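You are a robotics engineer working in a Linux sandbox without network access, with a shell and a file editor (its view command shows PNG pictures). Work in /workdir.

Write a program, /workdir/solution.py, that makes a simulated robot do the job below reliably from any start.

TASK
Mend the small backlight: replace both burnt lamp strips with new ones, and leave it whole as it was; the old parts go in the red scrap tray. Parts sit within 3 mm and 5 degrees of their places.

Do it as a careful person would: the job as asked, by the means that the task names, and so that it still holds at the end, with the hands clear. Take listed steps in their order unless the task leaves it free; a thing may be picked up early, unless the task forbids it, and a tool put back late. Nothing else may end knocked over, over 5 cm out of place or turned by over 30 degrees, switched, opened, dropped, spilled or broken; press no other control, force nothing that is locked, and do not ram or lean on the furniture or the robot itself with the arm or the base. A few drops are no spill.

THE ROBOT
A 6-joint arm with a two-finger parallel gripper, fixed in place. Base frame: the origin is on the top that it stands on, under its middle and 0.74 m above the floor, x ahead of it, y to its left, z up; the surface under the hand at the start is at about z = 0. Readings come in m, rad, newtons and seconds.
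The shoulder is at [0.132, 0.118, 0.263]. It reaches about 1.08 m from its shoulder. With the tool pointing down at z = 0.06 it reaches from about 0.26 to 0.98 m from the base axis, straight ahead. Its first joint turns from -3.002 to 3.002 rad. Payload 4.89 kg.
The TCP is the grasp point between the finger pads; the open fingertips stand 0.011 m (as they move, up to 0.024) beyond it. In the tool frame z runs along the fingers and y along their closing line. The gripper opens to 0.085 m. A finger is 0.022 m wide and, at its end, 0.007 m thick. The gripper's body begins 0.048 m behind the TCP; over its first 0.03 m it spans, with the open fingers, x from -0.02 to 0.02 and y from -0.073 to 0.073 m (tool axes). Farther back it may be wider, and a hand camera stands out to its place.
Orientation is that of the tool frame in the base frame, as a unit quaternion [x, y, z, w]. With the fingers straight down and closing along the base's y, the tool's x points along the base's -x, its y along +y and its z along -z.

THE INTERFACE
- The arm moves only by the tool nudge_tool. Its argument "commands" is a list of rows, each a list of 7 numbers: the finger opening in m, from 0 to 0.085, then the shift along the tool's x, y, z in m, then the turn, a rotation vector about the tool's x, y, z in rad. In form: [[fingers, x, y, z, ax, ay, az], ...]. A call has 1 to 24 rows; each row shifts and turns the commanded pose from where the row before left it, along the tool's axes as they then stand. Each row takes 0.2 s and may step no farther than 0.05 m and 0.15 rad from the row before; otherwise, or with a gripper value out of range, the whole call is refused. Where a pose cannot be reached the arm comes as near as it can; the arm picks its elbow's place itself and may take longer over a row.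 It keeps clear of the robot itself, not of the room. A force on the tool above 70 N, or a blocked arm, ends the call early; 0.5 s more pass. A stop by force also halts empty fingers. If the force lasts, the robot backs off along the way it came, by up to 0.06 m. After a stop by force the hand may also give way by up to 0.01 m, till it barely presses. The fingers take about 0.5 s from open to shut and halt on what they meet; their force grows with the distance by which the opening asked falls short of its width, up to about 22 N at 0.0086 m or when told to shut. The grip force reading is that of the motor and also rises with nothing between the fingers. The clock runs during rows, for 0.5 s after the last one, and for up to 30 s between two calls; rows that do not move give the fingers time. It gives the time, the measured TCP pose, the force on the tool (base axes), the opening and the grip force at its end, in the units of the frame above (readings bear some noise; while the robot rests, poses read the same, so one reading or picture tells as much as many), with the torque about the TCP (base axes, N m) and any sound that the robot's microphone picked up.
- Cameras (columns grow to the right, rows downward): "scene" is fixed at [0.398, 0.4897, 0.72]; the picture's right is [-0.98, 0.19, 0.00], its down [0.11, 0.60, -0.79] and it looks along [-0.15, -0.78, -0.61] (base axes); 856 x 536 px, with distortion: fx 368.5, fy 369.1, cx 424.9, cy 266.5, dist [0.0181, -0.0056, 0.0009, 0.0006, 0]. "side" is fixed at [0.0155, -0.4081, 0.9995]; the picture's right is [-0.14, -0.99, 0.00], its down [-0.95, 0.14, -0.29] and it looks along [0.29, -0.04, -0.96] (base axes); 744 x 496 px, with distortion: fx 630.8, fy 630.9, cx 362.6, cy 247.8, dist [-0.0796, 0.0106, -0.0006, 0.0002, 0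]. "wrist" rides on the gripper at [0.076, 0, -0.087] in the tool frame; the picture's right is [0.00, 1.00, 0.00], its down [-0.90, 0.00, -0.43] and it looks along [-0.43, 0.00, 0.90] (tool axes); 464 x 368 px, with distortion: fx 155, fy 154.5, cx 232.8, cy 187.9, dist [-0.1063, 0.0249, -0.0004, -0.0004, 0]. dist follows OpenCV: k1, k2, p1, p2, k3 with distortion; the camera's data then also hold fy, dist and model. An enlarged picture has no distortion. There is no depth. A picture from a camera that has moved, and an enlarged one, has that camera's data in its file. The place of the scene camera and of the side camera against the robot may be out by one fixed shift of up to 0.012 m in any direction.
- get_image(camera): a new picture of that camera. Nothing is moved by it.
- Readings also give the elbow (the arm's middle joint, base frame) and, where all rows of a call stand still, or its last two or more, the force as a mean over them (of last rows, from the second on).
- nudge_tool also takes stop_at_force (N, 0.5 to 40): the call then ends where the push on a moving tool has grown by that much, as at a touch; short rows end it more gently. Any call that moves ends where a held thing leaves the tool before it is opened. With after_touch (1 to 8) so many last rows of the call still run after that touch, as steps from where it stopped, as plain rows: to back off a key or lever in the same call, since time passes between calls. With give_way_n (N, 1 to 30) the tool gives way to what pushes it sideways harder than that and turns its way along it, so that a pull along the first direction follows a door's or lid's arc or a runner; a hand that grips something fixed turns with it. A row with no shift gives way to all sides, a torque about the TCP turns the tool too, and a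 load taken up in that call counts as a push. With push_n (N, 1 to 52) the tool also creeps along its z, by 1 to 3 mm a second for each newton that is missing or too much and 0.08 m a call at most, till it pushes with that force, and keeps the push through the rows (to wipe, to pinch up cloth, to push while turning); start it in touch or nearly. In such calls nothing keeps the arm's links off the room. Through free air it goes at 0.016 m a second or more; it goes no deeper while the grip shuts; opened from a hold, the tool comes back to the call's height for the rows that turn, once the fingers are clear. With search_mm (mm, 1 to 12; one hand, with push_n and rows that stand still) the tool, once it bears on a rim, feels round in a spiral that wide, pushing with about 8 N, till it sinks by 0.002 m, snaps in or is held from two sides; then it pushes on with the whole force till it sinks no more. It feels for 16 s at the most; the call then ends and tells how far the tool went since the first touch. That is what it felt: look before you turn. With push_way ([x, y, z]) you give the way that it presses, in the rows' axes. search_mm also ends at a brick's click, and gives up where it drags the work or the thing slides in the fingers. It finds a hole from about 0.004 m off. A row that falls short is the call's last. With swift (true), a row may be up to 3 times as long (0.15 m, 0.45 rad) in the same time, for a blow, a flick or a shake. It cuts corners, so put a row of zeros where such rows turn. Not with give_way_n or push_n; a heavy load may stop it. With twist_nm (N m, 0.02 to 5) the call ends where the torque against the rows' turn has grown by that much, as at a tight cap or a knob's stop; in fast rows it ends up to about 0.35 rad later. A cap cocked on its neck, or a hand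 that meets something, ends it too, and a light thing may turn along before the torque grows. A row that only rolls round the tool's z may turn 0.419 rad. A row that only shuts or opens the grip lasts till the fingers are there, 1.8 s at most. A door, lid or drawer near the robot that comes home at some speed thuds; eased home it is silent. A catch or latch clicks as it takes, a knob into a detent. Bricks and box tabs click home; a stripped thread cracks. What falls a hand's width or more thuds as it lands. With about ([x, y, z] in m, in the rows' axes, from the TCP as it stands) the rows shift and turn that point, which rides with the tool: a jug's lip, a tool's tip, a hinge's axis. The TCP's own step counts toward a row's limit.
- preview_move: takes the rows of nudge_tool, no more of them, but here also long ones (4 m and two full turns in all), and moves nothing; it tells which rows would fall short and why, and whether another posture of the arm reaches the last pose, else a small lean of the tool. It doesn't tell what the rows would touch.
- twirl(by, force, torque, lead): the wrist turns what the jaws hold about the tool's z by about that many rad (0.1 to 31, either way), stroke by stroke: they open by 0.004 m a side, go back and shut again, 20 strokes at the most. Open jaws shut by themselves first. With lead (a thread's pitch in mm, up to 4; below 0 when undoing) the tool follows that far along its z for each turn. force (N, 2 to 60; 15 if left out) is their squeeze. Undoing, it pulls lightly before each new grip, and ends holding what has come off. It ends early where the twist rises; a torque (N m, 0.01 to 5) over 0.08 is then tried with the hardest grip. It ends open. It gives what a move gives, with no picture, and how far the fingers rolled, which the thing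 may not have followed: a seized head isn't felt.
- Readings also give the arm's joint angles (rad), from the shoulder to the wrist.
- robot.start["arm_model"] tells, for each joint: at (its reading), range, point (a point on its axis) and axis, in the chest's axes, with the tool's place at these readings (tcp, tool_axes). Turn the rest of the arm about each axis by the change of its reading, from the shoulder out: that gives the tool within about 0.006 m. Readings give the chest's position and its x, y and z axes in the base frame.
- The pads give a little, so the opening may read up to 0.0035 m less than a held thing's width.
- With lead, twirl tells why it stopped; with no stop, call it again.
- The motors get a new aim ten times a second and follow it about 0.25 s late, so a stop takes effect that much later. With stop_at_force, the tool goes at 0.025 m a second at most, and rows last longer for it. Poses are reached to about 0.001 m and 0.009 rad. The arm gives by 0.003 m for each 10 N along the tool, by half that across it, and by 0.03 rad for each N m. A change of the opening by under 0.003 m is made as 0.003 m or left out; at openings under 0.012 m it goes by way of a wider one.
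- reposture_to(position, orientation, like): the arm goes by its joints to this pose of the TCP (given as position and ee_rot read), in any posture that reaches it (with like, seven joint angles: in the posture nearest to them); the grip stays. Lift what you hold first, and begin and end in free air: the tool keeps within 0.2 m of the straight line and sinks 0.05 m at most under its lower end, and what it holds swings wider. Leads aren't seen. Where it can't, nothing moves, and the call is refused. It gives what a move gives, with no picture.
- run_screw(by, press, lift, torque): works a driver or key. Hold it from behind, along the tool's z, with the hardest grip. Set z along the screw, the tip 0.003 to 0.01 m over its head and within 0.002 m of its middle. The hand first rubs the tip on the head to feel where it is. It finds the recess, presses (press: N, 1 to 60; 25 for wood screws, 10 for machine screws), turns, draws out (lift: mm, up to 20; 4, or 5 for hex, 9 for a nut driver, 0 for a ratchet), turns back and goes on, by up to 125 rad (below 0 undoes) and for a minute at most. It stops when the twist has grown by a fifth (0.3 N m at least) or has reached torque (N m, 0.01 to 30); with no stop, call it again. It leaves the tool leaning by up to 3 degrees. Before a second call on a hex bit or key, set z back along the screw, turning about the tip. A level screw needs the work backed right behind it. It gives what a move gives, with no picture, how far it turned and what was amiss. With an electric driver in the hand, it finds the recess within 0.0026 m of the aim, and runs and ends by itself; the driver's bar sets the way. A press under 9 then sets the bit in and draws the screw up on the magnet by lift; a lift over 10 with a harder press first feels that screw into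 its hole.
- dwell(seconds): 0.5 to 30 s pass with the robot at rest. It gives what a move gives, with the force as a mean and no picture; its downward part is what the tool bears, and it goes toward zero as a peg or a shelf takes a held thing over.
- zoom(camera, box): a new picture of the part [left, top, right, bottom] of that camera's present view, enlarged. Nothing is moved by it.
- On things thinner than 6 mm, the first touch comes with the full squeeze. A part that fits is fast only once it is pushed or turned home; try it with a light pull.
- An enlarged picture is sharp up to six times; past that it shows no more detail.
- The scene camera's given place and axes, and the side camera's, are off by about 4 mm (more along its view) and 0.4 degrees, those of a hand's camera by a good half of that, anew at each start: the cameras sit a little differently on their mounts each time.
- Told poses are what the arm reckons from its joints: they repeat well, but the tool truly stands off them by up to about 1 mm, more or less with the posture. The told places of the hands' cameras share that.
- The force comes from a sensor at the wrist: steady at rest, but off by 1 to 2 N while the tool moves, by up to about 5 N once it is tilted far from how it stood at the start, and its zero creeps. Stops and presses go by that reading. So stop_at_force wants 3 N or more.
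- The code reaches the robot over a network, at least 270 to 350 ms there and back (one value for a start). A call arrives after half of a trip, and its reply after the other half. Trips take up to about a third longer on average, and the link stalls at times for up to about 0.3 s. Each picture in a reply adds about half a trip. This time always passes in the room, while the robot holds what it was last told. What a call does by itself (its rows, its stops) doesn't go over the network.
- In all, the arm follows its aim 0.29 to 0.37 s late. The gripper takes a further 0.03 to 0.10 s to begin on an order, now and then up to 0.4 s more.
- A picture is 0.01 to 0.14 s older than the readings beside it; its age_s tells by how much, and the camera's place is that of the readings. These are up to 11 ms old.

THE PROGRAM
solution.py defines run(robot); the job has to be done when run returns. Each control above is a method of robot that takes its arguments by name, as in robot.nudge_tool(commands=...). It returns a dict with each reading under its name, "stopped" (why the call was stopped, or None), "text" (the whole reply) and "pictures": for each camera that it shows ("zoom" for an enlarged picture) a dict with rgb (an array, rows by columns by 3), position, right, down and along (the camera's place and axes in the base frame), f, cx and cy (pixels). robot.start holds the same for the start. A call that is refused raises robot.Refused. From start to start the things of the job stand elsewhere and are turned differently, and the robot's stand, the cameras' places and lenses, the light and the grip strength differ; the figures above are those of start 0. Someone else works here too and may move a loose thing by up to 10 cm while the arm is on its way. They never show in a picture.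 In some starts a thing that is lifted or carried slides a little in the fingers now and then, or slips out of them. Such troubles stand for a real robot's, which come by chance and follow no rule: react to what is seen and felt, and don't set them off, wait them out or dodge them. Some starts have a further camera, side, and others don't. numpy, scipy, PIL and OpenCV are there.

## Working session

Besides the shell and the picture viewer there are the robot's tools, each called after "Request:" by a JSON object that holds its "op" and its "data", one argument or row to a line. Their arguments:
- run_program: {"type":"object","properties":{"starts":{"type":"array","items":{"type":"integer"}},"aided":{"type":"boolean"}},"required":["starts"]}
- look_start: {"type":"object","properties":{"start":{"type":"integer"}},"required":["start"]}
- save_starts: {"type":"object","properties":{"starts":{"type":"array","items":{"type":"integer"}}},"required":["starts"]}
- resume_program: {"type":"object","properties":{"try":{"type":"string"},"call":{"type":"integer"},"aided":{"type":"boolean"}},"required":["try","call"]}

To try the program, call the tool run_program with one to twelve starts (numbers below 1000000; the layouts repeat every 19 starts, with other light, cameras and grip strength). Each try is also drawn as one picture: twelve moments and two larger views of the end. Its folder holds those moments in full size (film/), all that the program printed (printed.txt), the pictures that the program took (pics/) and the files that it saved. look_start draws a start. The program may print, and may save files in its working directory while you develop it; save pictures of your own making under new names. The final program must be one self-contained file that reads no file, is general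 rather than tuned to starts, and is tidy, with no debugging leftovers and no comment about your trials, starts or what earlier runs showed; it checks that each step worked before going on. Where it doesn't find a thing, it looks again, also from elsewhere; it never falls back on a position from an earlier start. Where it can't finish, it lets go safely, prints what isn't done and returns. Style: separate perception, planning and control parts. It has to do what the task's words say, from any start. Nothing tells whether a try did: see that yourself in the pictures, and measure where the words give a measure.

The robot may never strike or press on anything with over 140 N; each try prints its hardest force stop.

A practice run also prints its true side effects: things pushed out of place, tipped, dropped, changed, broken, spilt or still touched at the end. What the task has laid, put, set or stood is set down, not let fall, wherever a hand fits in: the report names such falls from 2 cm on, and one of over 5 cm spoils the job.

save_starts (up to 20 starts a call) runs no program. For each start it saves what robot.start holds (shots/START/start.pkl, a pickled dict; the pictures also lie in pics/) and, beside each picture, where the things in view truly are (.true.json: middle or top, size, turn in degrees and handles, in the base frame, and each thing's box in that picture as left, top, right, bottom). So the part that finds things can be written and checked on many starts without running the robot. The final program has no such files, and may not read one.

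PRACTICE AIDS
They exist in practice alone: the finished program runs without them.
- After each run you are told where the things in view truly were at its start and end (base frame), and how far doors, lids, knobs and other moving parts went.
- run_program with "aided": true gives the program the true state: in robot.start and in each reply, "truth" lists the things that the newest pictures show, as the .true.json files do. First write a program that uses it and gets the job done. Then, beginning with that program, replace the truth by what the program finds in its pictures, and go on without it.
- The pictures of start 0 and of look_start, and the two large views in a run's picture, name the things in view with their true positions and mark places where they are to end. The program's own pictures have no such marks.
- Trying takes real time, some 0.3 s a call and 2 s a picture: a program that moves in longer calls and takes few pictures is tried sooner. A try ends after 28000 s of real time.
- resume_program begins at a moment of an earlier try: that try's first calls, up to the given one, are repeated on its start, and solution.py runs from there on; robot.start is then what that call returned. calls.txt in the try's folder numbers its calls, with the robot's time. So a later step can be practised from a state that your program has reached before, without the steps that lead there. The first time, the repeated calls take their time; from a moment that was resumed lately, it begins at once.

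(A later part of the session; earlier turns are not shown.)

```bash
cd /workdir && cat src/c_see.py
```

```text
# ======================================================================
# Perception
# ======================================================================

COLOURS = {
    "white": lambda r, g, b: np.minimum(np.minimum(r, g), b),
    "dark": lambda r, g, b: -g,
    "black": lambda r, g, b: -(r + g) / 2,
    "yellow": lambda r, g, b: np.minimum(r, g) - b,
    "blue": lambda r, g, b: b - (3 * r + g) / 4,
    "red": lambda r, g, b: r - (g + b) / 2,
    "green": lambda r, g, b: g - (3 * r + b) / 4,
    "shade": lambda r, g, b: (g + b) / 2,
}
EDGE_TRUST = 0.15
FINE_REACHES = (2, 1.5, 1, 0.7, 0.7)
HOPS = [side * step for step in np.diag([3 * MM, 3 * MM, 3 * MM, 12 * DEG, 0, 0])[:4] for side in (1, -1)]


def levels(rgb):
    """Red, green and blue on a scale that the light's strength only shifts."""
    return np.moveaxis(np.log(np.asarray(rgb, np.float32) + 30), -1, 0)


class View:
    """One picture and the camera that took it; a hand's camera also knows what blocks its sight."""

    def __init__(self, picture):
        self.levels = levels(cv2.GaussianBlur(np.asarray(picture["rgb"], np.float32), (0, 0), 0.7))
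        axes = np.column_stack([picture["right"], picture["down"], picture["along"]])
        self.frame = pose(picture["position"], Rotation.from_matrix(axes).as_matrix())
        self.focal = np.array([picture["f"], picture.get("fy", picture["f"])])
        self.centre = np.array([picture["cx"], picture["cy"]])
        self.lens = np.asarray(picture.get("dist", np.zeros(5)))
        self.size = np.array(self.levels.shape[:0:-1])
        self.told, self.blinds, self.maps = self.frame, None, {}

    def project(self, points):
        """Pixels of points in the base frame; far outside for those out of sight."""
        local = carry(inverse(self.frame), points)
        flat = local[..., :2] / np.maximum(local[..., 2:], 1e-3)
        square = np.minimum((flat ** 2).sum(axis=-1, keepdims=True), 4.0)
        return flat * (1 + self.lens[0] * square + self.lens[1] * square ** 2) * self.focal + self.centre

    def at_height(self, point, height):
        """Where the line of sight through a point meets another height."""
        eye = self.frame[:3, 3]
        return eye + (point - eye) * (height - eye[2]) / (point[2] - eye[2])

    def sees(self, points, border=3):
        """Which points lie in the picture, clear of the robot's stand and of the hand, which also mirrors things."""
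        pixels = self.project(points)
        seen = np.all((pixels > border) & (pixels < self.size - 1 - border), axis=-1)
        seen[seen] = ROBOT_STAND.crossing(self.frame[:3, 3], points[seen]) > 1
        if self.blinds:
            seen[seen] = np.isinf(self.blinds.crossings(self.frame[:3, 3], points[seen]).min(axis=0))
        return seen

    def sample(self, colour, points):
        """How strongly the picture has a colour at points of the base frame."""
        if colour not in self.maps:
            self.maps[colour] = COLOURS[colour](*self.levels)
        pixels = self.project(points)
        return ndimage.map_coordinates(self.maps[colour], [pixels[..., 1], pixels[..., 0]], order=1, mode="nearest")


class Overhead:
    """A view redrawn as seen from straight above a square on a level plane."""

    def __init__(self, view, centre, reach, step):
        self.view, self.centre, self.step = view, centre, step
        self.count = int(reach / step)
        steps = np.arange(-self.count, self.count + 1) * step
        self.points = centre + lattice(steps, steps, [0])[:, :, 0]
        self.seen = view.sees(self.points)

    def layer(self, colour):
        return self.view.sample(colour, self.points)

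    def turned(self, image, angle):
        """The image with its first axis along the given heading."""
        matrix = cv2.getRotationMatrix2D((self.count, self.count), -angle / DEG, 1)
        return cv2.warpAffine(image.astype(np.float32), matrix, image.shape[:2])

    def frame_at(self, cell, angle):
        """The pose of a cell in an image that was turned by the angle."""
        return pose(self.centre) @ spin(Z, angle) @ pose(np.r_[np.asarray(cell) - self.count, 0] * self.step)


def match_looks(looks, view, centre, reach, angles, step):
    """Score and pose of the best match for a fixture's rough looks within reach of a point."""
    colours, weights = ("dark", "red", "yellow"), np.float32([1, 1.5, 1.5])
    low, high = looks[0][0].corners.min(axis=0), looks[0][0].corners.max(axis=0)
    spots = lattice(*[np.arange(low[i], high[i], step) for i in (0, 1)], [0])[:, :, 0]
    rgb = np.zeros(spots.shape)
    for solid, shade in looks:
        rgb[solid.top(spots) > 0] = shade
    pattern = cv2.GaussianBlur(np.dstack([COLOURS[c](*levels(rgb)) for c in colours]) * weights, (0, 0), 0.9)
    above = Overhead(view, np.r_[centre[:2], 18 * MM], reach + np.linalg.norm(high - low) / 2, step)
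    if not above.seen.any():
        return 0.0, None
    image = np.dstack([above.layer(c) for c in colours]) * weights
    image = cv2.GaussianBlur((image - image[above.seen].mean(axis=0)) * above.seen[..., None], (0, 0), 0.7)
    image += np.random.default_rng(0).normal(0, 0.03, image.shape)
    best = (0.0, None)
    for angle in angles:
        scores = cv2.matchTemplate(above.turned(image, angle), pattern, cv2.TM_CCOEFF_NORMED)
        cell = np.unravel_index(scores.argmax(), scores.shape)
        if best[0] < scores[cell] < 1:
            best = (scores[cell], above.frame_at(cell, angle) @ pose([-low[0], -low[1], -18 * MM]))
    return best


@dataclass
class Edges:
    """Where a picture shows a shape's outline, against where it was expected."""
    points: np.ndarray
    normals: np.ndarray
    lengths: np.ndarray
    owner: np.ndarray
    offsets: np.ndarray
    strength: np.ndarray
    pixel: np.ndarray

    def weights(self, reach):
        noise = np.hypot(0.5 * self.pixel, 0.1 * MM)
        return (np.clip(self.strength / 0.08 - 0.4, 0, 1) * self.lengths / (4 * MM) / noise ** 2
                / (1 + (self.offsets / np.maximum(0.3 * reach, noise)) ** 2) ** 2)

    def matched(self):
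        return (self.strength > 0.04) & (np.abs(self.offsets) < np.maximum(1.4 * self.pixel, 0.6 * MM))


def find_edges(shape, frame, view, reach):
    """Search across the expected outline for the step in colour that belongs to it.

    A white thing that stands on edge gets little light, and may also look darker than what is behind it.
    """
    eye = carry(inverse(frame), view.frame[:3, 3])
    points, normals, lengths, owner, colours = shape.outline(eye, lambda local: view.sees(carry(frame, local)))
    pixel = carry(inverse(view.frame) @ frame, points)[:, 2] / view.focal[0]
    stride = np.maximum(0.6 * pixel, reach / 12)
    steps = np.arange(-14, 15)
    lines = carry(frame, points[:, None] + (stride[:, None] * steps)[..., None] * normals[:, None])
    values = np.zeros(lines.shape[:2])
    for colour in set(colours):
        values[colours == colour] = view.sample(colour, lines[colours == colour])
    drop = (values[:, :-4] + values[:, 1:-3] - values[:, 3:-1] - values[:, 4:]) / 2
    drop[colours == "shade"] = np.abs(drop[colours == "shade"]) * (reach < 2.5 * MM)
    in_shadow = (colours == "white") & (abs(frame[2, 2]) < 0.7)
    drop[in_shadow] = np.maximum(drop[in_shadow], -0.7 * drop[in_shadow])
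    spread = np.maximum(0.6 * reach, 1.5 * pixel) / stride
    peak = np.zeros(drop.shape, bool)
    peak[:, 1:-1] = (drop[:, 1:-1] >= drop[:, :-2]) & (drop[:, 1:-1] > drop[:, 2:])
    merit = np.where(peak, np.sqrt(np.maximum(drop, 0)), 0) * np.exp(-0.5 * (steps[2:-2] / spread[:, None]) ** 2)
    rows, best = np.arange(len(points)), np.clip(merit.argmax(axis=1), 1, drop.shape[1] - 2)
    before, top, after = (drop[rows, best + i] for i in (-1, 0, 1))
    fraction = np.clip(0.5 * (after - before) / np.maximum(2 * top - before - after, 1e-6), -0.5, 0.5)
    return Edges(points, normals, lengths, owner, (steps[2:-2][best] + fraction) * stride,
                 np.where(merit[rows, best] > 0.005, top, 0), pixel)


def levers(points, normals):
    """How a small shift and turn of a frame moves its points along their normals."""
    return np.hstack([normals, np.cross(points, normals)])


def doubt(shifts, turns, axes=np.eye(3)):
    """The weight of a guess that may be out by these shifts (mm) and turns (degrees) along the axes."""
    both = np.kron(np.eye(2), axes[:3, :3])
    return both @ np.diag(1 / np.square(np.r_[np.multiply(shifts, MM), np.multiply(turns, DEG)])) @ both.T


def fit_shape(shape, guess, views, prior, reaches, start=None):
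    """The pose near a guess at which a shape's outline meets the pictures' edges.

    reaches are the search widths of the rounds, in mm.
    """
    frame = guess if start is None else start
    for reach in np.array(reaches) * MM:
        normal, right = prior.copy(), -prior @ departure(guess, frame)
        for view in views:
            edges = find_edges(shape, frame, view, reach)
            rows = levers(edges.points, edges.normals)
            weighted = rows.T * edges.weights(reach) * EDGE_TRUST
            normal += weighted @ rows
            right += weighted @ edges.offsets
        frame = nudged(frame, np.linalg.solve(normal, right))
    return frame


def likeness(shape, frame, views):
    """From 0 to 1: how much of the outline the pictures bear out, small marks counting as much as long edges."""
    whole, matched = np.zeros((2, len(shape.solids)))
    for edges in (find_edges(shape, frame, view, 0.7 * MM) for view in views):
        np.add.at(whole, edges.owner, edges.lengths)
        np.add.at(matched, edges.owner, edges.lengths * edges.matched())
    weights = np.sqrt(np.minimum(whole, 30 * MM * len(views)))
    return weights @ (matched / np.maximum(whole, 1e-9)) / (weights.sum() + np.sqrt(0.2 * MM))


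def best_fit(shape, guesses, views, prior, reaches=(7, 5, 3, 2), possible=lambda frame: True):
    """Likeness and pose of the guess that fits best; a middling fit is tried again from a little way off."""
    def ranked(starts, reaches):
        fits = [(fit_shape(shape, guess, views, prior, reaches, start), guess) for start, guess in starts]
        rated = [(possible(frame) * likeness(shape, frame, views), frame, guess) for frame, guess in fits]
        return sorted(rated, key=lambda fit: -fit[0])

    rough = ranked(zip(guesses, guesses), reaches)
    score, frame, guess = ranked([fit[1:] for fit in rough[:6]], FINE_REACHES)[0]
    while 0.2 < score < 0.8:
        best = ranked([(nudged(frame, hop), guess) for hop in HOPS], FINE_REACHES)[0]
        if best[0] < score + 0.02:
            break
        score, frame, guess = best
    return score, frame


def calibrate(shape, guess, views):
    """The backlight's pose, and how far the hand's camera sits from its told place.

    Each view is first fitted by itself, so that none of them can hold the others at a wrong place.
    """
    frame, slip = guess, np.zeros(6)
    prior = linalg.block_diag(doubt((50, 50, 0.4), (0.1, 0.1, 5)), doubt((3, 3, 3), (0.3, 0.3, 0.3)))
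    alone = doubt((8, 8, 4), (0.5, 0.5, 1))
    fits = [fit_shape(shape, guess, [view], alone, (9, 7, 7, 5, 4, 3, 2, 1.5, 1)) for view in views]
    for reach in np.array([1, 2, 1.5, 1, 0.7, 0.7]) * MM:
        normal, right = prior.copy(), -prior @ np.r_[departure(guess, frame), slip]
        for view, fit in zip(views, fits):
            edges, seen = find_edges(shape, fit, view, reach), inverse(view.frame) @ fit
            rows = np.hstack([levers(edges.points, edges.normals),
                              -levers(carry(seen, edges.points), edges.normals @ seen[:3, :3].T)])
            weighted = rows.T * edges.weights(reach) * EDGE_TRUST / 5
            normal += weighted @ rows
            right += weighted @ (edges.offsets + rows[:, :6] @ departure(frame, fit))
        change = np.linalg.solve(normal, right)
        frame, slip = nudged(frame, change[:6]), slip + change[6:]
        fits = [frame] * len(views)
        for view in views:
            view.frame = nudged(view.told, slip)
    return frame, slip


def scorch(seat, view):
    """How much browner and darker than the backlight's floor the strip in a seat looks."""
    connector = carry(seat, lattice([-5, 0, 5], [-4, 0, 4], [12]).reshape(-1, 3) * MM)
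    floor = carry(seat, lattice([-40, 40], [-35, -25, 25, 35], [-9]).reshape(-1, 3) * MM)
    return np.median(view.sample("white", floor)) - np.median(view.sample("white", connector))


def bar_spots(above, cue):
    """Poses of strip-like bars in an overhead image, the clearest first; a strip on edge shows as a thin line."""
    layer, length = above.layer(cue), round(186 * MM / above.step)
    angles, scores = np.arange(0, 180, 2) * DEG, []
    for angle in angles:
        image = ndimage.uniform_filter(above.turned(layer, angle), (3, 1))
        ridge = np.zeros(image.shape, np.float32)
        for core, beside, gain in ((1, 2, 2), (3, 4, 1), (7, 7, 1)):
            flanks = np.maximum(np.roll(image, beside, axis=1), np.roll(image, -beside, axis=1))
            ridge = np.maximum(ridge, gain * (ndimage.uniform_filter(image, (1, core)) - flanks))
        ridge = np.sqrt(ridge) * (above.turned(ndimage.minimum_filter(above.seen, 5), angle) > 0.9)
        scores.append(ndimage.uniform_filter(ridge, (length, 3), mode="constant"))
    spots = []
    for angle, score in zip(angles, scores):
        peaks = (score == ndimage.maximum_filter(score, (41, 9))) & (score > 0.2)
        spots += [(score[tuple(cell)], above.frame_at(cell, angle)) for cell in np.argwhere(peaks)]
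    kept = []
    for _, spot in sorted(spots, key=lambda pair: -pair[0]):
        if not any(same_bar(spot, other) for other in kept):
            kept.append(spot)
    return kept


def same_bar(first, second):
    along, across, _ = carry(inverse(second), first[:3, 3])
    return abs(along) < 0.1 and abs(across) < 0.012 and abs(first[:3, 0] @ second[:3, 0]) > np.cos(14 * DEG)


def blob_spots(above, cue):
    """Poses of peg-sized patches of a colour in an overhead image, the nearest first."""
    layer = above.layer(cue)
    labels, count = ndimage.label((layer > np.median(layer[above.seen]) + 0.3) & above.seen)
    patches = [above.points[labels == index + 1] for index in range(count)]
    middles = [patch.mean(axis=0) for patch in patches if 50 < len(patch) * (above.step / MM) ** 2 < 900]
    return [pose(middle) for middle in sorted(middles, key=lambda middle: np.linalg.norm(middle - above.centre))]


def sightings(kind, view, centre, reach):
    """Where a picture may show things of a kind, taken to lie at the centre's height."""
    above = Overhead(view, centre, reach, 2 * MM)
    if not above.seen.any():
        return []
    return (blob_spots if kind is PEG else bar_spots)(above, kind.cue)


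def spot_of(kind, frame):
    """Where a part at a pose would be sighted."""
    return frame_from(carry(frame, (0, 0, 7 * MM if kind is PEG else 0)), heading(yaw_of(frame)), Z)


def attitudes(kind, view, spot):
    """The ways that a thing might lie or stand where a picture shows it."""
    if kind is PEG:
        ways = [np.eye(4)] + [spin(Z, angle) @ spin(Y, 90 * DEG) for angle in np.arange(0, 360, 30) * DEG]
        ways = [way @ offset(z=-7) for way in ways]
    else:
        ways = [spin(Z, flip) @ offset(along) @ spin(X, roll) for flip in (0, np.pi) for along in (-6, 0, 6)
                for roll in np.arange(0, 360, 45) * DEG]
    return [pose(view.at_height(spot[:3, 3], height * MM), spot[:3, :3]) @ way
            for height in (10, 21, 33) for way in ways]
```

```bash
cd /workdir && cat src/d_plan.py
```

```text
# ======================================================================
# Planning
# ======================================================================

TRAVEL_HEIGHT = 57 * MM
TRAVEL_GAP = 11 * MM
PAD_GAP = 1.0 * MM
FREE_RADIUS = 0.38


class Thing:
    """A thing in the room; its place is given in the frame of whatever holds it.

    misses are the poses of the tool from which taking it has failed.
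    """

    def __init__(self, kind, place, holder=None):
        self.kind, self.place, self.holder = kind, place, holder
        self.lost, self.misses = False, []

    @property
    def frame(self):
        return self.holder.frame @ self.place if self.holder else self.place

    @property
    def marks(self):
        return carry(self.frame, self.kind.shape.corners)

    def put(self, frame, holder=None):
        self.holder, self.place = holder, inverse(holder.frame) @ frame if holder else frame


@dataclass(eq=False)
class Target:
    """Where a thing should go: places in a fixture's frame, and how it gets in there.

    depth is how far it goes in; slack is how much of that it may slide by itself, where the fingers cannot follow.
    """
    fixture: Thing
    places: list
    costs: list = None
    depth: float = 0.0
    slack: float = 0.0
    snaps: bool = False


def resting(shape, frame, floor_mm):
    """The frame raised or lowered till the shape stands on a floor."""
    return shifted(frame, Z * (floor_mm * MM - carry(frame, shape.corners)[:, 2].min()))


class Terrain:
    """The heights of everything on the table, as a map in the job board's frame."""
    LOW, HIGH, STEP = np.array([-0.9, -0.7]), np.array([0.7, 0.45]), 1.25 * MM

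    def __init__(self, board):
        self.to_map = inverse(board)
        self.heights = np.zeros(np.ceil((self.HIGH - self.LOW) / self.STEP).astype(int), np.float32)

    def cells(self, points):
        cells = ((points[:, :2] - self.LOW) / self.STEP).round().astype(int)
        return np.clip(cells, 0, np.array(self.heights.shape) - 1)

    def plus(self, solids):
        """A copy with further bodies on it, each made a cell wider all round."""
        grown = copy.copy(self)
        grown.heights = self.heights.copy()
        for solid in (solid.placed(self.to_map) for solid in solids):
            cells = self.cells(solid.corners)
            low, high = np.maximum(cells.min(axis=0) - 1, 0), np.minimum(cells.max(axis=0) + 2, self.heights.shape)
            spots = lattice(*[self.LOW[i] + np.arange(low[i], high[i]) * self.STEP for i in (0, 1)], [0])[:, :, 0]
            patch = grown.heights[low[0]:high[0], low[1]:high[1]]
            patch[:] = np.maximum(patch, ndimage.maximum_filter(solid.top(spots), 3))
        return grown

    def widened(self, by):
        """A copy with everything made wider all round, or narrower for a length below zero."""
        grown, size = copy.copy(self), 2 * round(abs(by) / self.STEP) + 1
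        grown.heights = (ndimage.maximum_filter if by > 0 else ndimage.minimum_filter)(self.heights, size)
        return grown

    def clearance(self, points):
        """The least height of the points over what lies under them."""
        local = carry(self.to_map, points)
        return (local[:, 2] - self.heights[tuple(self.cells(local).T)]).min()


class Scene:
    """What the robot knows of the job board and the things on it."""

    def __init__(self, board):
        self.pan, self.parts = Thing(PAN, board), []
        self.settle()

    def settle(self):
        """Lay the rest of the job board out round the backlight."""
        self.board = board = levelled(self.pan.frame)
        self.tray, self.block = Thing(TRAY, board @ TRAY_PLACE), Thing(BLOCK, board @ BLOCK_PLACE)
        furniture = [solid.placed(board) for solid in [JOB_BOARD] + RAILS + LEAFLET_AND_WALLS]
        self.ground = Terrain(board).plus(furniture + [ROBOT_STAND])
        self.floors = Terrain(board).plus([furniture[0], PAN.shape.solids[0].placed(board)]).widened(-5 * MM)

    def add(self, kind, place, holder=None):
        self.parts.append(Thing(kind, place, holder))
        return self.parts[-1]

    def terrain(self, without=None):
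        things = [self.pan, self.tray, self.block] + [part for part in self.parts if part is not without]
        return self.ground.plus([solid for thing in things for solid in thing.kind.shape.placed(thing.frame)])

    def could_lie(self, kind, frame):
        return self.floors.clearance(carry(frame, kind.shape.corners)) > -4 * MM

    def assembly(self, fixture):
        """A fixture's shape with all that is plugged into it."""
        held = [solid for part in self.parts if part.holder is fixture for solid in part.kind.shape.placed(part.place)]
        return Shape(fixture.kind.shape.solids + held)

    def socket(self, slot):
        return Target(self.pan, [STRIP_SEATS[slot]], depth=PIN_LENGTH, snaps=True)

    def peg_hole(self, slot):
        return Target(self.pan, [PEG_SEATS[slot] @ twin for twin in PEG.twins], depth=PIN_LENGTH, snaps=True)

    @staticmethod
    def peg_stand(fixture, holes):
        return Target(fixture, [hole @ twin for hole in holes for twin in PEG.twins], depth=PIN_LENGTH, slack=4.5 * MM)

    def parking(self):
        return self.peg_stand(self.block, BLOCK_HOLES)

    def scrap(self):
        """Lanes in the tray, staggered so that one strip's connector leaves the fingers room at the next."""
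        lanes = [(side * x, side * y, cost) for side in (1, -1)
                 for x, y, cost in ((18, 13, 0), (18, -13, 0.3), (23, 13, 0.6), (23, -13, 0.9), (10, 13, 1), (0, -13, 2))]
        ways = list(itertools.product(lanes, (-90, 90), (0, -45, 45, -90, 90, 180)))
        places = [resting(BURNT_STRIP.shape, offset(x, y) @ spin(Z, yaw * DEG) @ spin(X, roll * DEG), TRAY_FLOOR)
                  for (x, y, _), yaw, roll in ways]
        return Target(self.tray, places, [cost + abs(roll) / 45 for (_, _, cost), _, roll in ways], slack=7 * MM)

    def in_tray(self, part):
        corners = np.abs(carry(inverse(self.tray.frame), part.marks))
        return bool(np.all(corners.max(axis=0) < np.array([55, 120, 40]) * MM))

    def bench(self, kind):
        """Places between the backlight's strips for laying a part down and taking it afresh.

        A strip's cost goes by how it ends up when let go at a roll: upright, aslant, on its side or on its head.
        """
        if kind is PEG:
            ways = [(offset(y=35) @ spin(Z, yaw * DEG) @ spin(Y, 90 * DEG), 0) for yaw in range(0, 360, 30)]
        else:
            rolls = {0: 0, 8: 0.7, 15: 1.5, 57: 10, 90: 20, 105: 21, 120: 23, 180: 40}
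            ways = [(spin(Z, yaw * DEG) @ spin(X, side * roll * DEG), cost)
                    for yaw in (-90, 90) for roll, cost in rolls.items() for side in (1, -1)]
        floor = PAN_FLOOR if kind is PEG else PAN_FLOOR + 1
        places = [(resting(kind.shape, offset(x) @ way, floor), cost) for x in (0, 100, -100) for way, cost in ways]
        return Target(self.pan, *map(list, zip(*places)))

    def stops(self, kind):
        """Where a part may be left for a while, the best first."""
        stands = [self.parking(), self.peg_stand(self.pan, PEG_SEATS)] if kind is PEG else []
        return stands + [self.bench(kind)]


class Kinematics:
    """The arm's joints, for foreseeing its posture along a way."""

    def __init__(self, start):
        model = start["arm_model"]
        chest = pose(start["chest position"], np.array(start["chest axes"]).T)
        self.used = [i for i, axis in enumerate(model["axis"]) if any(axis)]
        self.rest = np.array(model["at"])[self.used]
        self.limits = np.array(model["range"])[self.used] + [0.04, -0.04]
        self.points = carry(chest, np.array(model["point"])[self.used])
        self.axes = unit(np.array(model["axis"])[self.used] @ chest[:3, :3].T)
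        self.tool = chest @ pose(model["tcp"], Rotation.from_matrix(np.array(model["tool_axes"]).T).as_matrix())
        self.pivot = self.points[0] * [1, 1, 0]

    def forward(self, joints):
        """The tool's pose, and a point and the direction of each joint's axis."""
        frame, points, axes = np.eye(4), [], []
        for point, axis, angle in zip(self.points, self.axes, joints - self.rest):
            points.append(carry(frame, point))
            axes.append(frame[:3, :3] @ axis)
            rotation = turn(axis * angle)
            frame = frame @ pose(point - rotation @ point, rotation)
        return frame @ self.tool, np.array(points), np.array(axes)

    def solve(self, goal, joints):
        """Joints near the given ones, within their limits, that put the tool at the goal; or None."""
        for _ in range(30):
            tool, points, axes = self.forward(joints)
            error = np.r_[goal[:3, 3] - tool[:3, 3], cv2.Rodrigues(goal[:3, :3] @ tool[:3, :3].T)[0].ravel()]
            if np.abs(error).max() < 3e-4:
                return joints if np.all((self.limits[:, 0] < joints) & (joints < self.limits[:, 1])) else None
            jacobian = np.vstack([np.cross(axes, tool[:3, 3] - points).T, axes.T])
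            step = np.linalg.solve(jacobian.T @ jacobian + 1e-5 * np.eye(len(joints)), jacobian.T @ error)
            joints = joints + step * min(1.0, 0.4 / np.abs(step).max())
        return None

    def has_reserve(self, joints):
        """Whether the elbow can still stretch, and the wrist roll either way."""
        return joints[2] > 0.5 and np.abs(joints[-1] - self.limits[-1]).min() > 0.06

    def underside(self, joints):
        """Points round the forearm and the wrist."""
        points = self.forward(joints)[1][2:]
        centres = np.linspace(points[:-1], points[1:], 4).reshape(-1, 1, 3)
        around = unit(lattice([-1, 0, 1], [-1, 0, 1], [-1, 0]).reshape(-1, 3))
        return (centres + 0.068 * around).reshape(-1, 3)


def straight(start, goal, step=0.025, turn_step=0.12):
    """Poses along a straight line, the start left out."""
    distance, angle = gap(start, goal)
    count = max(1, int(np.ceil(distance / step)), int(np.ceil(angle / turn_step)))
    change = departure(start, goal)
    return [nudged(start, change * t) for t in np.arange(1, count + 1) / count]


def sweep(start, goal, pivot, extra_turn, step=0.03, turn_step=0.125):
    """Poses on an arc round a pivot, or on a line without one; the hand may roll the long way round."""
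    lean = swing(start[:3, 2], goal[:3, 2])
    rest = (turn(lean) @ start[:3, :3]).T @ goal[:3, :3]
    roll = np.arctan2(rest[1, 0], rest[0, 0]) + extra_turn
    centre = start[:3, 3] if pivot is None else pivot
    ends = np.array([start[:3, 3], goal[:3, 3]]) - centre
    radius, bearing = np.hypot(ends[:, 0], ends[:, 1]), np.arctan2(ends[:, 1], ends[:, 0])
    round_by = 0.0 if pivot is None else wrapped(bearing[1] - bearing[0])
    length = np.linalg.norm([radius.max() * round_by, radius[1] - radius[0], ends[1, 2] - ends[0, 2]])
    count = max(1, int(np.ceil(length / step)), int(np.ceil(np.hypot(roll, np.linalg.norm(lean)) / turn_step)))
    return [pose(centre + heading(bearing[1] - (1 - t) * round_by) * np.interp(t, [0, 1], radius)
                 + Z * np.interp(t, [0, 1], ends[:, 2]),
                 turn(t * lean) @ start[:3, :3] @ turn(t * roll * Z))
            for t in np.arange(1, count + 1) / count]


def way_out(tool):
    """The most upright direction in which the pads slide off what is between them."""
    return unit(Z - tool[2, 1] * tool[:3, 1])


def hand_points(opening, load=None):
    """Points over the hand and what it holds, in the tool's frame."""
    points = [finger_shape(round(opening / MM)).skin, PALM.skin]
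    return np.vstack(points + ([carry(load.place, load.kind.shape.skin)] if load else []))


def turn_angles(tools, reference):
    """The angle by which each of many poses is turned against one."""
    trace = np.einsum("...ij,ij->...", tools[..., :3, :3], reference[:3, :3])
    return np.arccos(np.clip((trace - 1) / 2, -1, 1))


class Choices:
    """Tool poses with their costs. What takes long to find out is asked only of poses that come out best so far.

    surcharge gives a pose's further cost and route the way to it, or None; both take its index and the pose.
    """

    def __init__(self, tools, costs, surcharge, route):
        self.tools, self.costs, self.surcharge, self.route = tools, costs, surcharge, route
        self.charged, self.ways = set(), {}

    def keeps_cost(self, index):
        extra = 0 if index in self.charged else self.surcharge(index, self.tools[index])
        self.charged.add(index)
        self.costs[index] += extra
        return extra == 0

    def has_way(self, index):
        """A pose without a way to it is struck off, and with it those that are much the same to the arm."""
        tool = self.tools[index]
        if index not in self.ways:
            self.ways[index] = self.route(index, tool)
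        if self.ways[index] is None:
            apart = self.tools[..., :3, 3] - tool[:3, 3]
            near = (np.linalg.norm(apart, axis=-1) < 15 * MM) & (np.abs(apart @ unit(tool[:3, 3])) < 4 * MM)
            self.costs[near & (turn_angles(self.tools, tool) < 10 * DEG)] = np.inf
        return self.ways[index] is not None

    def best(self):
        """The index of the best pose that can be reached; or None."""
        while np.isfinite(self.costs.min()) and len(self.ways) < 60:
            index = np.unravel_index(self.costs.argmin(), self.costs.shape)
            if self.keeps_cost(index) and self.has_way(index):
                return index
        return None


class Planner:
    """Chooses grips, places, viewpoints and ways; it asks the arm what it can reach but never moves it."""

    def __init__(self, scene, arm):
        self.scene, self.arm = scene, arm

    def strain(self, tools):
        """How awkward each of many tool poses is; inf for those out of the question."""
        wrist = tools[..., :3, 3] - WRIST_LENGTH * tools[..., :3, 2] - self.arm.kinematics.pivot
        radius, lean = np.hypot(wrist[..., 0], wrist[..., 1]), np.arccos(np.clip(-tools[..., 2, 2], -1, 1))
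        towards_leaflet = tools[..., :3, 0] @ self.scene.board[:3, 1]
        cost = (lean / (30 * DEG)) ** 2 + (np.maximum(0.34 - radius, 0) / 0.04) ** 2 + 0.3 * (1 + towards_leaflet)
        return np.where((lean < 67 * DEG) & (radius > 0.27), cost, np.inf)

    def grip_strain(self, tools):
        slant = np.abs(tools[..., 2, 1])
        return np.where(slant < 0.55, self.strain(tools) + (slant / 0.3) ** 2, np.inf)

    @staticmethod
    def shortfall(tool, body, terrain):
        """How much higher the tool would have to be for travelling."""
        points = carry(tool, body)
        return max(0.0, TRAVEL_GAP - terrain.clearance(points), TRAVEL_HEIGHT - points[:, 2].min())

    def hover(self, tool, body, terrain, direction=Z):
        """The pose from which the tool comes down to its work."""
        return shifted(tool, direction * max(self.shortfall(tool, body, terrain) / direction[2], 20 * MM))

    def radial(self, tool):
        return (tool[:3, 3] - self.arm.kinematics.pivot) * [1, 1, 0]

    def outside(self, tool):
        """The pose moved away from the robot's base till the hand has room to turn."""
        radial = self.radial(tool)
        return shifted(tool, unit(radial) * max(FREE_RADIUS - np.linalg.norm(radial), 0))

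    def way(self, goal, body, terrain, beyond=()):
        """The shortest clear way to a pose from which the arm can also go on to those beyond; or None."""
        start, ways = self.arm.frame, []
        first, last = (shifted(end, Z * self.shortfall(end, body, terrain)) for end in (start, goal))
        out, back = self.outside(first), self.outside(last)
        for extra_turn in (0, -2 * np.pi, 2 * np.pi):
            round_base = straight(first, out) + sweep(out, back, self.arm.kinematics.pivot, extra_turn) + straight(back, last)
            for middle in ([first] + sweep(first, last, None, extra_turn), [first] + round_base):
                lift = max(self.shortfall(tool, body[::3], terrain) for tool in middle)
                middle = [shifted(tool, Z * lift) for tool in middle]
                rise, fall = (straight(a, b) + [b] if gap(a, b)[0] > 4 * MM else [b]
                              for a, b in ((start, middle[0]), (middle[-1], goal)))
                if lift < 0.25:
                    ways.append(rise + middle[1:] + fall)
        for way in sorted(ways, key=len):
            if self.arm_clear(way, beyond, terrain) and self.arm.can_follow(way, beyond):
                return way
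        return None

    def arm_clear(self, way, beyond, terrain):
        joints, kinematics = self.arm.joints, self.arm.kinematics
        for count, tool in enumerate([*way, *beyond], 1):
            joints = kinematics.solve(tool, joints)
            if (joints is None or terrain.clearance(kinematics.underside(joints)) < 0
                    or count >= len(way) and not kinematics.has_reserve(joints)):
                return False
        return True

    def way_down(self, tool, body, terrain, direction=Z, margin=0.0):
        """The way to the hover pose over a work pose, if the arm gets there, deeper and a margin nearer its base."""
        hover, deeper = self.hover(tool, body, terrain, direction), shifted(tool, -4 * MM * direction)
        inward = -margin * unit(self.radial(tool))
        return self.way(hover, body, terrain, [deeper, shifted(deeper, inward), shifted(hover, inward)])

    @staticmethod
    def hand_room(tool, grip, terrain):
        return min(terrain.clearance(carry(tool, hand_points(opening))) for opening in (grip.opening, grip.width))

    def grip_choices(self, tools, costs, kind, grips, terrain, least, margin):
        """Choices with a column for each grip; little room under the fingers or beside them adds to the cost."""
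        wider = terrain.widened(2.5 * MM)

        def crowding(index, tool):
            room, room_beside = (self.hand_room(tool, grips[index[1]], ground) for ground in (terrain, wider))
            return max(PAD_GAP - room, 0) / (2 * MM) + 1.5 * (room_beside < min(room, 0) - MM) if room > least else np.inf

        def route(index, tool):
            grip = grips[index[1]]
            return self.way_down(tool, hand_points(grip.opening, Thing(kind, inverse(grip.tool))), terrain, margin=margin)

        return Choices(tools, costs + self.grip_strain(tools), crowding, route)

    def destinations(self, kind, target, grips, terrain, gap_needed, margin):
        """Choices of the tool's pose at a target, with a row for each of its places."""
        frames = target.fixture.frame @ np.array(target.places)
        free = [terrain.clearance(carry(frame, kind.shape.skin)) + target.depth > -1.5 * MM for frame in frames]
        tools, costs = frames[:, None] @ np.array([grip.tool for grip in grips]), np.where(free, target.costs or 0, np.inf)
        return self.grip_choices(tools, costs[:, None], kind, grips, terrain, gap_needed - target.slack, margin)

    def transfer(self, thing, target, gap_needed, margin):
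        """The grip and the tool's pose with which a thing is best taken for a target; or None."""
        kind, terrain = thing.kind, self.scene.terrain(without=thing)
        grips = [grip for grip in kind.grips if grip.firm or not target.snaps]
        takes = (thing.frame @ np.array(kind.twins))[:, None] @ np.array([grip.tool for grip in grips])
        costs = np.array([grip.cost for grip in grips]) + sum(2 * (turn_angles(takes, miss) < 20 * DEG) for miss in thing.misses)
        ends = [self.grip_choices(takes, costs, kind, grips, terrain, gap_needed, margin),
                self.destinations(kind, target, grips, terrain, gap_needed, margin)]
        while True:
            totals = sum(end.costs.min(axis=0) for end in ends)
            column = totals.argmin()
            if np.isinf(totals[column]):
                return None
            best = [(end, (end.costs[:, column].argmin(), column)) for end in ends]
            if all(end.keeps_cost(index) for end, index in best) and all(end.has_way(index) for end, index in best):
                return grips[column], takes[best[0][1]]

    def turning_place(self, kind, bench, onward):
        """The bench narrowed down to one place from which a part can be taken to one of the onward targets."""
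        for place in bench.places:
            stand_in = Thing(kind, place, bench.fixture)
            if any(self.transfer(stand_in, target, PAD_GAP, 15 * MM) for target in onward):
                return Target(bench.fixture, [place])
        return bench

    def placement(self, thing, grip, target, gap_needed, margin):
        """For a thing in the hand: its best place at a target and the way to over there; or None."""
        as_held = [replace(grip, tool=inverse(thing.place))]
        choices = self.destinations(thing.kind, target, as_held, self.scene.terrain(without=thing), gap_needed, margin)
        choices.costs += 0.25 * turn_angles(choices.tools, self.arm.frame)
        index = choices.best()
        return index and (target.places[index[0]], choices.ways[index])

    def viewpoint(self, marks, eye, mount, facing=None):
        """The way to a pose that has the hand's camera at the eye and the marks in sight; or None."""
        leans = [np.zeros(3)] + [lean * heading(bearing) for lean in np.array([15, 30, 45]) * DEG
                                 for bearing in np.arange(8) * 45 * DEG]
        rotations = np.array([turn(lean) @ frame_from(eye, heading(yaw), -Z)[:3, :3]
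                              for lean in leans for yaw in np.arange(24) * 15 * DEG])
        tools = np.array([pose(eye - rotation @ mount[:3, 3], rotation) for rotation in rotations])
        rays = (marks - eye) @ rotations
        ahead = np.arctan2(-rays[..., 0], rays[..., 2])
        aside = np.arctan2(np.abs(rays[..., 1]), np.hypot(rays[..., 0], rays[..., 2]))
        hidden = ((ahead < -21 * DEG) | (ahead > 30 * DEG) | (aside > 48 * DEG)).mean(axis=1)
        turning = 0.3 * turn_angles(tools, self.arm.frame) if facing is None else 3 * turn_angles(tools, facing) ** 2
        terrain, body = self.scene.terrain(), hand_points(FULLY_OPEN)
        choices = Choices(tools, np.where(hidden < 0.6, self.strain(tools) + 8 * hidden + turning, np.inf),
                          lambda _, tool: np.inf if self.shortfall(tool, body, terrain) else 0,
                          lambda _, tool: self.way(tool, body, terrain))
        index = choices.best()
        return index and choices.ways[index]
```

```bash
cd /workdir && cat src/e_control.py
```

```text
# ======================================================================
# Control
# ======================================================================

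MOST_ROWS = 24
HIGH_UP = 0.36
LIKE_ENOUGH = 0.48
SURELY_LIKE = 0.58
VERY_LIKE = 0.75
TOUCH_FORCE = 6
GUIDE_FORCE = 10
PLUG_FORCE = 22
PRESS_FORCE = 32
PULL_FORCE = 38

ON_TABLE = doubt((5, 5, 0.7), (0.1, 0.1, 2))
ANYHOW = doubt((10, 10, 10), (25, 8, 5))
END_FOR_END = spin(Z, np.pi)
SLIDES = [offset(x, 0, z + 18) @ spin(Y, angle * DEG) @ offset(z=-18)
          for x in (0, -7, 7) for z in (0, 7) for angle in (0, -12, 12, -25, 25)]


class Arm:
    """Moves the tool and keeps the latest readings."""

    def __init__(self, robot):
        self.robot, self.kinematics = robot, Kinematics(robot.start)
        self.opening, self.heard = FULLY_OPEN, ""
        self.read(robot.start)
        self.aim = self.frame

    def read(self, reply):
        self.frame = pose(reply["position"], Rotation.from_quat(reply["ee_rot"]).as_matrix())
        self.joints = np.array(reply["joint angles"])[self.kinematics.used]
        self.width = reply["width"]
        self.heard += str(reply.get("heard", ""))

    def rows(self, start, way):
        return [[float(self.opening), *departure(a, b).tolist()] for a, b in zip([start] + way, way)]

    def can_follow(self, way, beyond):
        chosen = np.unique(np.linspace(0, len(way) - 1, MOST_ROWS - len(beyond)).round().astype(int))
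        try:
            reply = self.robot.preview_move(commands=self.rows(self.frame, [*(way[i] for i in chosen), *beyond]))
        except self.robot.Refused:
            return False
        return "every row is in reach" in reply["text"]

    def follow(self, way, force=None):
        """Go on from the last aim, stopping at a force if one is given; returns why it stopped, or None."""
        options = {"stop_at_force": force} if force else {}
        for first in range(0, len(way), MOST_ROWS):
            part = way[first:first + MOST_ROWS]
            reply = self.robot.nudge_tool(commands=self.rows(self.aim, part), **options)
            self.read(reply)
            self.aim = self.frame if reply["stopped"] else part[-1]
            if reply["stopped"]:
                return reply["stopped"]
        return None

    def move(self, way, force=None):
        """Go through free air and make sure of arriving."""
        self.aim = self.frame
        stopped = self.follow(way, force)
        distance, angle = gap(self.frame, way[-1])
        if stopped or distance > 10 * MM or angle > 3 * DEG:
            raise Trouble(f"the arm did not arrive ({stopped or 'it fell short'})")

    def move_to(self, goal, force=None, step=0.02):
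        self.move(straight(self.frame, goal, step) + [goal], force)

    def creep_to(self, goal, force):
        """Go on from the last aim in short rows, so that a touch is gentle."""
        return self.follow(straight(self.aim, goal, 1.5 * MM) + [goal] * 2, force)

    def feel_for_hole(self):
        """Bear down lightly and circle till what the fingers hold sinks in."""
        down = self.frame[:3, :3].T @ -Z
        self.read(self.robot.nudge_tool(commands=self.rows(self.aim, [self.aim] * 2), push_n=GUIDE_FORCE,
                                        push_way=down.tolist(), search_mm=5))
        self.aim = self.frame

    def ease_off(self):
        """Stop pressing down."""
        self.follow([shifted(self.aim, Z * (self.frame[2, 3] - self.aim[2, 3]))])

    def set_fingers(self, opening):
        self.opening = opening
        self.follow([self.aim])

    def holds(self, grip):
        return self.opening == 0 and -2.2 * MM < self.width - grip.width < 2.2 * MM

    def snapped(self):
        """Whether the last thing heard was a part going home."""
        return self.heard.rfind("snap") > self.heard.rfind("pop")


class Camera:
    """Takes enlarged pictures with the hand's camera."""

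    def __init__(self, robot, arm):
        self.robot, self.arm = robot, arm
        self.lens = View(robot.start["pictures"]["wrist"])
        self.mount, self.slip = inverse(arm.frame) @ self.lens.frame, np.zeros(6)

    def fingers(self):
        """The fingers where they are, with a little to spare between them."""
        return finger_shape(max(round(self.arm.width / MM) - 3, 0)).placed(self.arm.frame)

    def zoom(self, marks):
        """A view that takes in the given points, as far as the camera sees them."""
        self.lens.frame = nudged(self.arm.frame @ self.mount, self.slip)
        pixels = self.lens.project(marks)
        low = np.clip(pixels.min(axis=0) - 5, 0, self.lens.size - 40)
        high = np.clip(pixels.max(axis=0) + 5, low + 30, self.lens.size)
        reply = self.robot.zoom(camera="wrist", box=[int(edge) for edge in (*low, *high)])
        view = View(reply["pictures"]["zoom"])
        view.frame, view.blinds = nudged(view.told, self.slip), Shape(self.fingers())
        return view


class Lookout:
    """Takes the camera to where it can see things, and brings the scene up to date."""

    def __init__(self, camera, planner):
        self.camera, self.planner, self.arm, self.scene = camera, planner, planner.arm, planner.scene

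    def look_from(self, marks, side_mm, facing=None):
        """Put the camera by the marks, at an offset along the job board's axes."""
        eye = marks.mean(axis=0) + self.scene.board[:3, :3] @ side_mm * MM
        way = self.planner.viewpoint(marks, eye, self.camera.mount, facing)
        if way is None:
            raise Trouble("there is no way to a viewpoint")
        self.arm.opening = FULLY_OPEN
        self.arm.move(way + way[-1:])

    def overview(self, looks, guess, reach, turn_by):
        """Score and pose of a fixture's rough looks, seen from high up."""
        marks = carry(guess, looks[0][0].corners)
        self.look_from(marks, (0, -30, 440))
        view = self.camera.zoom(np.vstack([marks + step for step in ring(np.zeros(3), reach)]))
        angles = yaw_of(guess) + np.arange(-turn_by, turn_by + 1) * DEG
        return (*match_looks(looks, view, guess[:3, 3], reach, angles, 3 * MM), view)

    def calibrate(self):
        """Measure the backlight with the hand turned in several ways; returns the likeness."""
        pan, views = self.scene.pan, []
        for yaw, lean, side in ((-80, 0, (-20, -30, 190)), (0, 20, (0, -110, 250)), (80, 0, (20, -30, 190))):
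            facing = pan.frame @ spin(X, lean * DEG) @ spin(Z, yaw * DEG) @ frame_from(np.zeros(3), -Y, -Z)
            spots = [(pan.frame @ seat @ offset(25))[:3, 3] for seat in STRIP_SEATS[1:3]]
            self.look_from(np.vstack([ring(spot, 0.03) for spot in spots]), side, facing)
            views += [self.camera.zoom(ring(spot, 0.075)) for spot in spots]
        shape = self.scene.assembly(pan)
        frame, self.camera.slip = calibrate(shape, pan.frame, views)
        pan.put(frame)
        return likeness(shape, frame, views)

    def close_views(self, part, fixture, spot):
        """A wide and a tight view of a part and of a spot on a fixture."""
        around = ring(spot, 0.125 if fixture is self.scene.tray else 0.065)
        return [self.camera.zoom(np.vstack([part.marks, around])),
                self.camera.zoom(np.vstack([ring(point, 0.022) for point in (part.frame[:3, 3], spot)]))]

    def refit_fixture(self, fixture, views):
        score, frame = best_fit(self.scene.assembly(fixture), [levelled(fixture.frame)], views, ON_TABLE)
        fixture.lost = score < LIKE_ENOUGH
        if fixture.lost:
            raise Trouble(f"the {fixture.kind.name} is not where it was")
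        fixture.put(frame)

    def refit_part(self, part, views, prior, others=()):
        """A part's pose in the views; other guesses are tried if it is not clearly where it was expected."""
        shape, views = part.kind.shape, views[-1:] if part.kind is PEG else views
        score, frame = best_fit(shape, [part.frame], views, prior, (5, 4, 3, 2))
        if score < VERY_LIKE and others:
            other_score, other_frame = best_fit(shape, others, views, prior / 10, (5, 4, 3, 2))
            if other_score > score + 0.1:
                score, frame = other_score, other_frame
        part.lost = score < LIKE_ENOUGH
        if part.lost:
            raise Trouble(f"a {part.kind.name} is not where it was expected")
        hole_at_other_end = part.kind is NEW_STRIP and likeness(shape, frame @ END_FOR_END, views) > score + 0.04
        return frame @ END_FOR_END if hole_at_other_end else frame

    def check_resting(self, part):
        """From the present pose, measure a part that is not in the hand; returns its pose."""
        views = self.close_views(part, part.holder, part.frame[:3, 3])
        if part.holder:
            self.refit_fixture(part.holder, views)
        turns = (0.4, 0.4, 0.1) if part.kind is PEG and part.holder else (8, 2, 3)
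        same_height = doubt((99, 99, 99 if part.holder else 0.3), (99, 99, 99), inverse(part.frame))
        return self.refit_part(part, views, doubt((2, 2, 2), turns) + same_height)

    def check_held(self, part, fixture, spot):
        """Measure how a part sits in the fingers and where the fixture under it is."""
        views = self.close_views(part, fixture, spot)
        prior = doubt((1, 1.5, 2), (0.3, 1, 0.1) if part.kind is PEG else (1, 3, 1), inverse(part.place))
        slid = [self.arm.frame @ slide @ part.place for slide in SLIDES]
        part.put(self.refit_part(part, views, prior, slid), self.arm)
        for view in views:
            view.blinds = Shape(self.camera.fingers() + part.kind.shape.placed(part.frame))
        self.refit_fixture(fixture, views)

    def check_seat(self, part, seat, home):
        """Make sure that a part sits in its holder as it should; one that is not home yet may stand a little proud."""
        found = self.check_resting(part)
        distance, angle = gap(part.holder.frame @ seat, found)
        if distance > (2.5 * MM if home else 4 * MM) or angle > (5 * DEG if home else 10 * DEG):
            part.lost = True
            raise Trouble(f"a {part.kind.name} does not sit right")

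    def revisit(self, part):
        """Go and see whether a part is still where it was left; what is not there is marked as lost."""
        try:
            self.look_from(part.marks, (0, -40, 190))
            part.put(self.check_resting(part), part.holder)
        except Trouble:
            return False
        return True

    def find_fixture(self, fixture):
        """Find a fixture again that is no longer where it was."""
        score, frame, _ = self.overview(fixture.kind.looks, levelled(fixture.frame), 0.13, 35)
        if score < 0.5:
            raise Trouble(f"the {fixture.kind.name} cannot be found")
        fixture.put(frame)
        self.look_from(fixture.marks, (0, -40, 250))
        self.refit_fixture(fixture, [self.camera.zoom(fixture.marks)])

    def is_known(self, kind, view, spot):
        for part in self.scene.parts:
            if part.kind is kind and not part.lost:
                seen = pose(view.at_height(carry(part.frame, (0, 0, 5 * MM)), spot[2, 3]), part.frame[:3, :3])
                if gap(seen, spot)[0] < 10 * MM if kind is PEG else same_bar(spot, seen):
                    return True
        return False

    def recognise(self, kind, spot, views, guesses=()):
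        """Likeness and pose of a part at a spot in the first view, however it lies."""
        return best_fit(kind.shape, [*guesses, *attitudes(kind, views[0], spot)], views, ANYHOW,
                        possible=functools.partial(self.scene.could_lie, kind))

    def second_look(self, kind, frame, views):
        """A part's pose from the views so far and one from either side; None if it is not there or known already."""
        spot, marks = spot_of(kind, frame), carry(frame, kind.shape.corners * 1.25)
        across, views = self.scene.board[:3, :3].T @ spot[:3, 1], list(views)
        for side in (0, 1, -1)[len(views):]:
            for aside, height in ((95, 180), (45, 220)):
                with contextlib.suppress(Trouble):
                    self.look_from(marks, aside * side * across + height * Z)
                    views.append(self.camera.zoom(marks))
                    break
        if not views:
            return None
        score, frame = self.recognise(kind, spot, views, [frame])
        return frame if score > SURELY_LIKE and not self.is_known(kind, views[0], spot_of(kind, frame)) else None

    def search(self, kind, centre):
        """Yields the poses of parts of a kind that the scene does not have, looking ever wider round a point."""
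        centre = np.r_[centre[:2], 20 * MM]
        for reach, side in itertools.product((0.2, 0.33), ((80, -20), (-80, -20), (0, -100), (0, 40))):
            try:
                self.look_from(ring(centre, 0.6 * reach), (*side, 270))
            except Trouble:
                continue
            wide, hopes = self.camera.zoom(ring(centre, reach)), []
            for spot in [spot for spot in sightings(kind, wide, centre, reach) if not self.is_known(kind, wide, spot)][:5]:
                close = self.camera.zoom(carry(spot, kind.shape.corners * 1.25))
                hopes.append((*self.recognise(kind, spot, [close]), close))
            for score, frame, close in sorted(hopes, key=lambda hope: -hope[0]):
                if score > 0.8 * LIKE_ENOUGH and not self.is_known(kind, close, spot_of(kind, frame)):
                    frame = self.second_look(kind, frame, [close])
                    if frame is not None:
                        yield frame

    def find_part(self, part):
        """Find a part again that has been moved, has slipped or may have rolled over."""
        part.lost = True
        frame = self.second_look(part.kind, part.frame, [])
        if frame is None:
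            frame = first_of(self.search(part.kind, part.frame[:3, 3]))
        if frame is None:
            raise Trouble(f"a {part.kind.name} cannot be found")
        part.put(frame)
        part.lost = False


class Handler:
    """Takes parts and leaves them at their targets."""

    def __init__(self, lookout):
        self.lookout, self.planner, self.arm, self.scene = lookout, lookout.planner, lookout.arm, lookout.scene
        self.part, self.grip = None, None

    def rise(self, load=None, force=None):
        """Draw the hand up to where it is free to travel."""
        body = hand_points(self.grip.width if load else self.arm.opening, load)
        direction = Z if load else way_out(self.arm.frame)
        terrain = self.scene.terrain(without=load)
        self.arm.move_to(self.planner.hover(self.arm.frame, body, terrain, direction), force, step=0.01)

    def take(self, part, grip, tool):
        arm, terrain = self.arm, self.scene.terrain()
        way = self.planner.way_down(tool, hand_points(max(grip.opening, arm.width)), terrain, way_out(tool))
        if way is None:
            raise Trouble(f"there is no way to a {part.kind.name}")
        arm.opening = grip.opening
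        arm.move(way + way[-1:])
        expected, found = part.frame, self.lookout.check_resting(part)
        part.put(found, part.holder)
        part.lost = True
        distance, angle = gap(expected, found)
        if distance > 6 * MM or angle > 8 * DEG:
            raise Trouble(f"a {part.kind.name} has been moved")
        tool = found @ inverse(expected) @ tool
        part.misses.append(tool)
        arm.move_to(shifted(tool, 10 * MM * way_out(tool)), TOUCH_FORCE)
        arm.move_to(tool, TOUCH_FORCE, step=3 * MM)
        arm.set_fingers(0)
        if not arm.holds(grip):
            raise Trouble(f"the fingers missed a {part.kind.name}")
        along_pads = departure(arm.frame, tool)[:3] * [1, 0, 1]
        part.holder, part.place = arm, shifted(inverse(tool) @ found, along_pads)
        self.part, self.grip, part.lost = part, grip, False
        self.rise(part, PULL_FORCE)
        self.check_hold()
        part.misses.clear()

    def check_hold(self):
        if not self.arm.holds(self.grip):
            raise Trouble(f"a {self.part.kind.name} has slipped from the fingers")

    def line_up(self, target):
        """Bring the held part over a place of the target; returns the place and the tool's pose there."""
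        for _ in range(4):
            plan = first_of(self.planner.placement(self.part, self.grip, target, gap_needed, margin)
                            for gap_needed, margin in ((0, 8 * MM), (0, 0), (-3 * MM, 0)))
            if plan is None:
                break
            place, way = plan
            planned = target.fixture.frame @ place @ inverse(self.part.place)
            self.arm.move(way + way[-1:])
            self.check_hold()
            self.lookout.check_held(self.part, target.fixture, (target.fixture.frame @ place)[:3, 3])
            tool = target.fixture.frame @ place @ inverse(self.part.place)
            distance, angle = gap(planned, tool)
            fits = self.planner.hand_room(tool, self.grip, self.scene.terrain(without=self.part)) > -target.slack
            if distance < (5 * MM if fits else 2 * MM) and angle < 4 * DEG:
                return place, tool
        raise Trouble(f"a {self.part.kind.name} cannot be brought to the {target.fixture.kind.name} as it is held")

    def lower(self, target, tool):
        """Lower the held part into its place, gently enough not to shift it in the fingers; tells if it got there."""
        arm = self.arm
        for height in (5 * MM, 2 * MM) if target.depth else (4 * MM,):
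            arm.move_to(shifted(tool, Z * (target.depth + height)), TOUCH_FORCE)
        arm.heard = ""
        arm.creep_to(shifted(tool, -4 * MM * Z), GUIDE_FORCE if target.depth else TOUCH_FORCE)
        self.check_hold()
        fingers_land = -self.scene.terrain(without=self.part).clearance(carry(tool, hand_points(self.grip.width)))
        deep_enough = tool[2, 3] + (PIN_LENGTH + np.clip(fingers_land, 0, target.slack)) / 2
        if target.depth and arm.frame[2, 3] > deep_enough:
            arm.feel_for_hole()
            self.check_hold()
            tool = shifted(tool, (arm.frame[:3, 3] - tool[:3, 3]) * [1, 1, 0])
        arrived = arm.frame[2, 3] < deep_enough
        if arrived and target.snaps and not arm.snapped():
            arm.creep_to(shifted(tool, -8 * MM * Z), PLUG_FORCE)
        arm.ease_off()
        return arrived

    def press_home(self, part):
        """Press on a part from above with the shut fingers: their lowest edge, or on a peg's point the flat of one."""
        arm = self.arm
        arm.set_fingers(0)
        corners = carry(arm.frame, finger_shape(0).corners)
        tip = (carry(arm.frame, (0, 3.5 * MM, PAD_TIP)) if part.kind is PEG
               else corners[corners[:, 2] < corners[:, 2].min() + 1.5 * MM].mean(axis=0))
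        touch = shifted(arm.frame, carry(part.frame, part.kind.shape.corners[:, 2].max() * Z) - tip)
        arm.move_to(shifted(touch, 4 * MM * Z), TOUCH_FORCE)
        arm.creep_to(shifted(touch, -12 * MM * Z), PRESS_FORCE)
        arm.ease_off()
        self.rise()
        arm.set_fingers(self.grip.opening)

    def leave(self, target):
        """Put the held part at a target, let go and see that it stays there."""
        part = self.part
        for _ in range(3):
            place, tool = self.line_up(target)
            if self.lower(target, tool):
                break
            self.rise(part, PULL_FORCE)
        else:
            raise Trouble(f"a {part.kind.name} does not go into the {target.fixture.kind.name}")
        self.release()
        part.put(target.fixture.frame @ place, target.fixture if target.depth else None)
        self.rise()
        if target.depth:
            self.seat(part, place, target.snaps)
        elif target.fixture is self.scene.tray:
            part.put(self.lookout.check_resting(part), target.fixture)
        else:
            self.lookout.find_part(part)

    def seat(self, part, place, snaps):
        """See that a part sits right, and press it home if it should have snapped in and has not."""
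        self.lookout.check_seat(part, place, home=self.arm.snapped())
        if snaps and not self.arm.snapped():
            self.press_home(part)
            self.lookout.check_seat(part, place, home=True)
            if not self.arm.snapped():
                raise Trouble(f"a {part.kind.name} does not snap in")

    def release(self):
        self.arm.set_fingers(max(self.arm.width + 8 * MM, self.grip.opening))
        self.part.put(self.part.frame)
        self.part = None

    def set_aside(self):
        """Set the held part down in a safe place, or else gently where the hand is."""
        part = self.part
        for target in self.scene.stops(part.kind):
            try:
                return self.leave(target)
            except Trouble:
                if not (self.part and self.arm.holds(self.grip)):
                    return None
        terrain = self.scene.terrain(without=part)
        drop = terrain.clearance(carry(self.arm.frame, hand_points(self.grip.width, part)))
        self.arm.creep_to(shifted(self.arm.frame, -Z * drop), TOUCH_FORCE)
        return None

    def get_clear(self):
        """After trouble: end with empty fingers, clear of everything."""
        if self.part and self.arm.holds(self.grip):
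            self.set_aside()
        if self.part:
            self.part.lost = True
            self.release()
        elif self.arm.opening == 0:
            self.arm.set_fingers(min(max(self.arm.width + 8 * MM, 22 * MM), FULLY_OPEN))
        self.rise()
```

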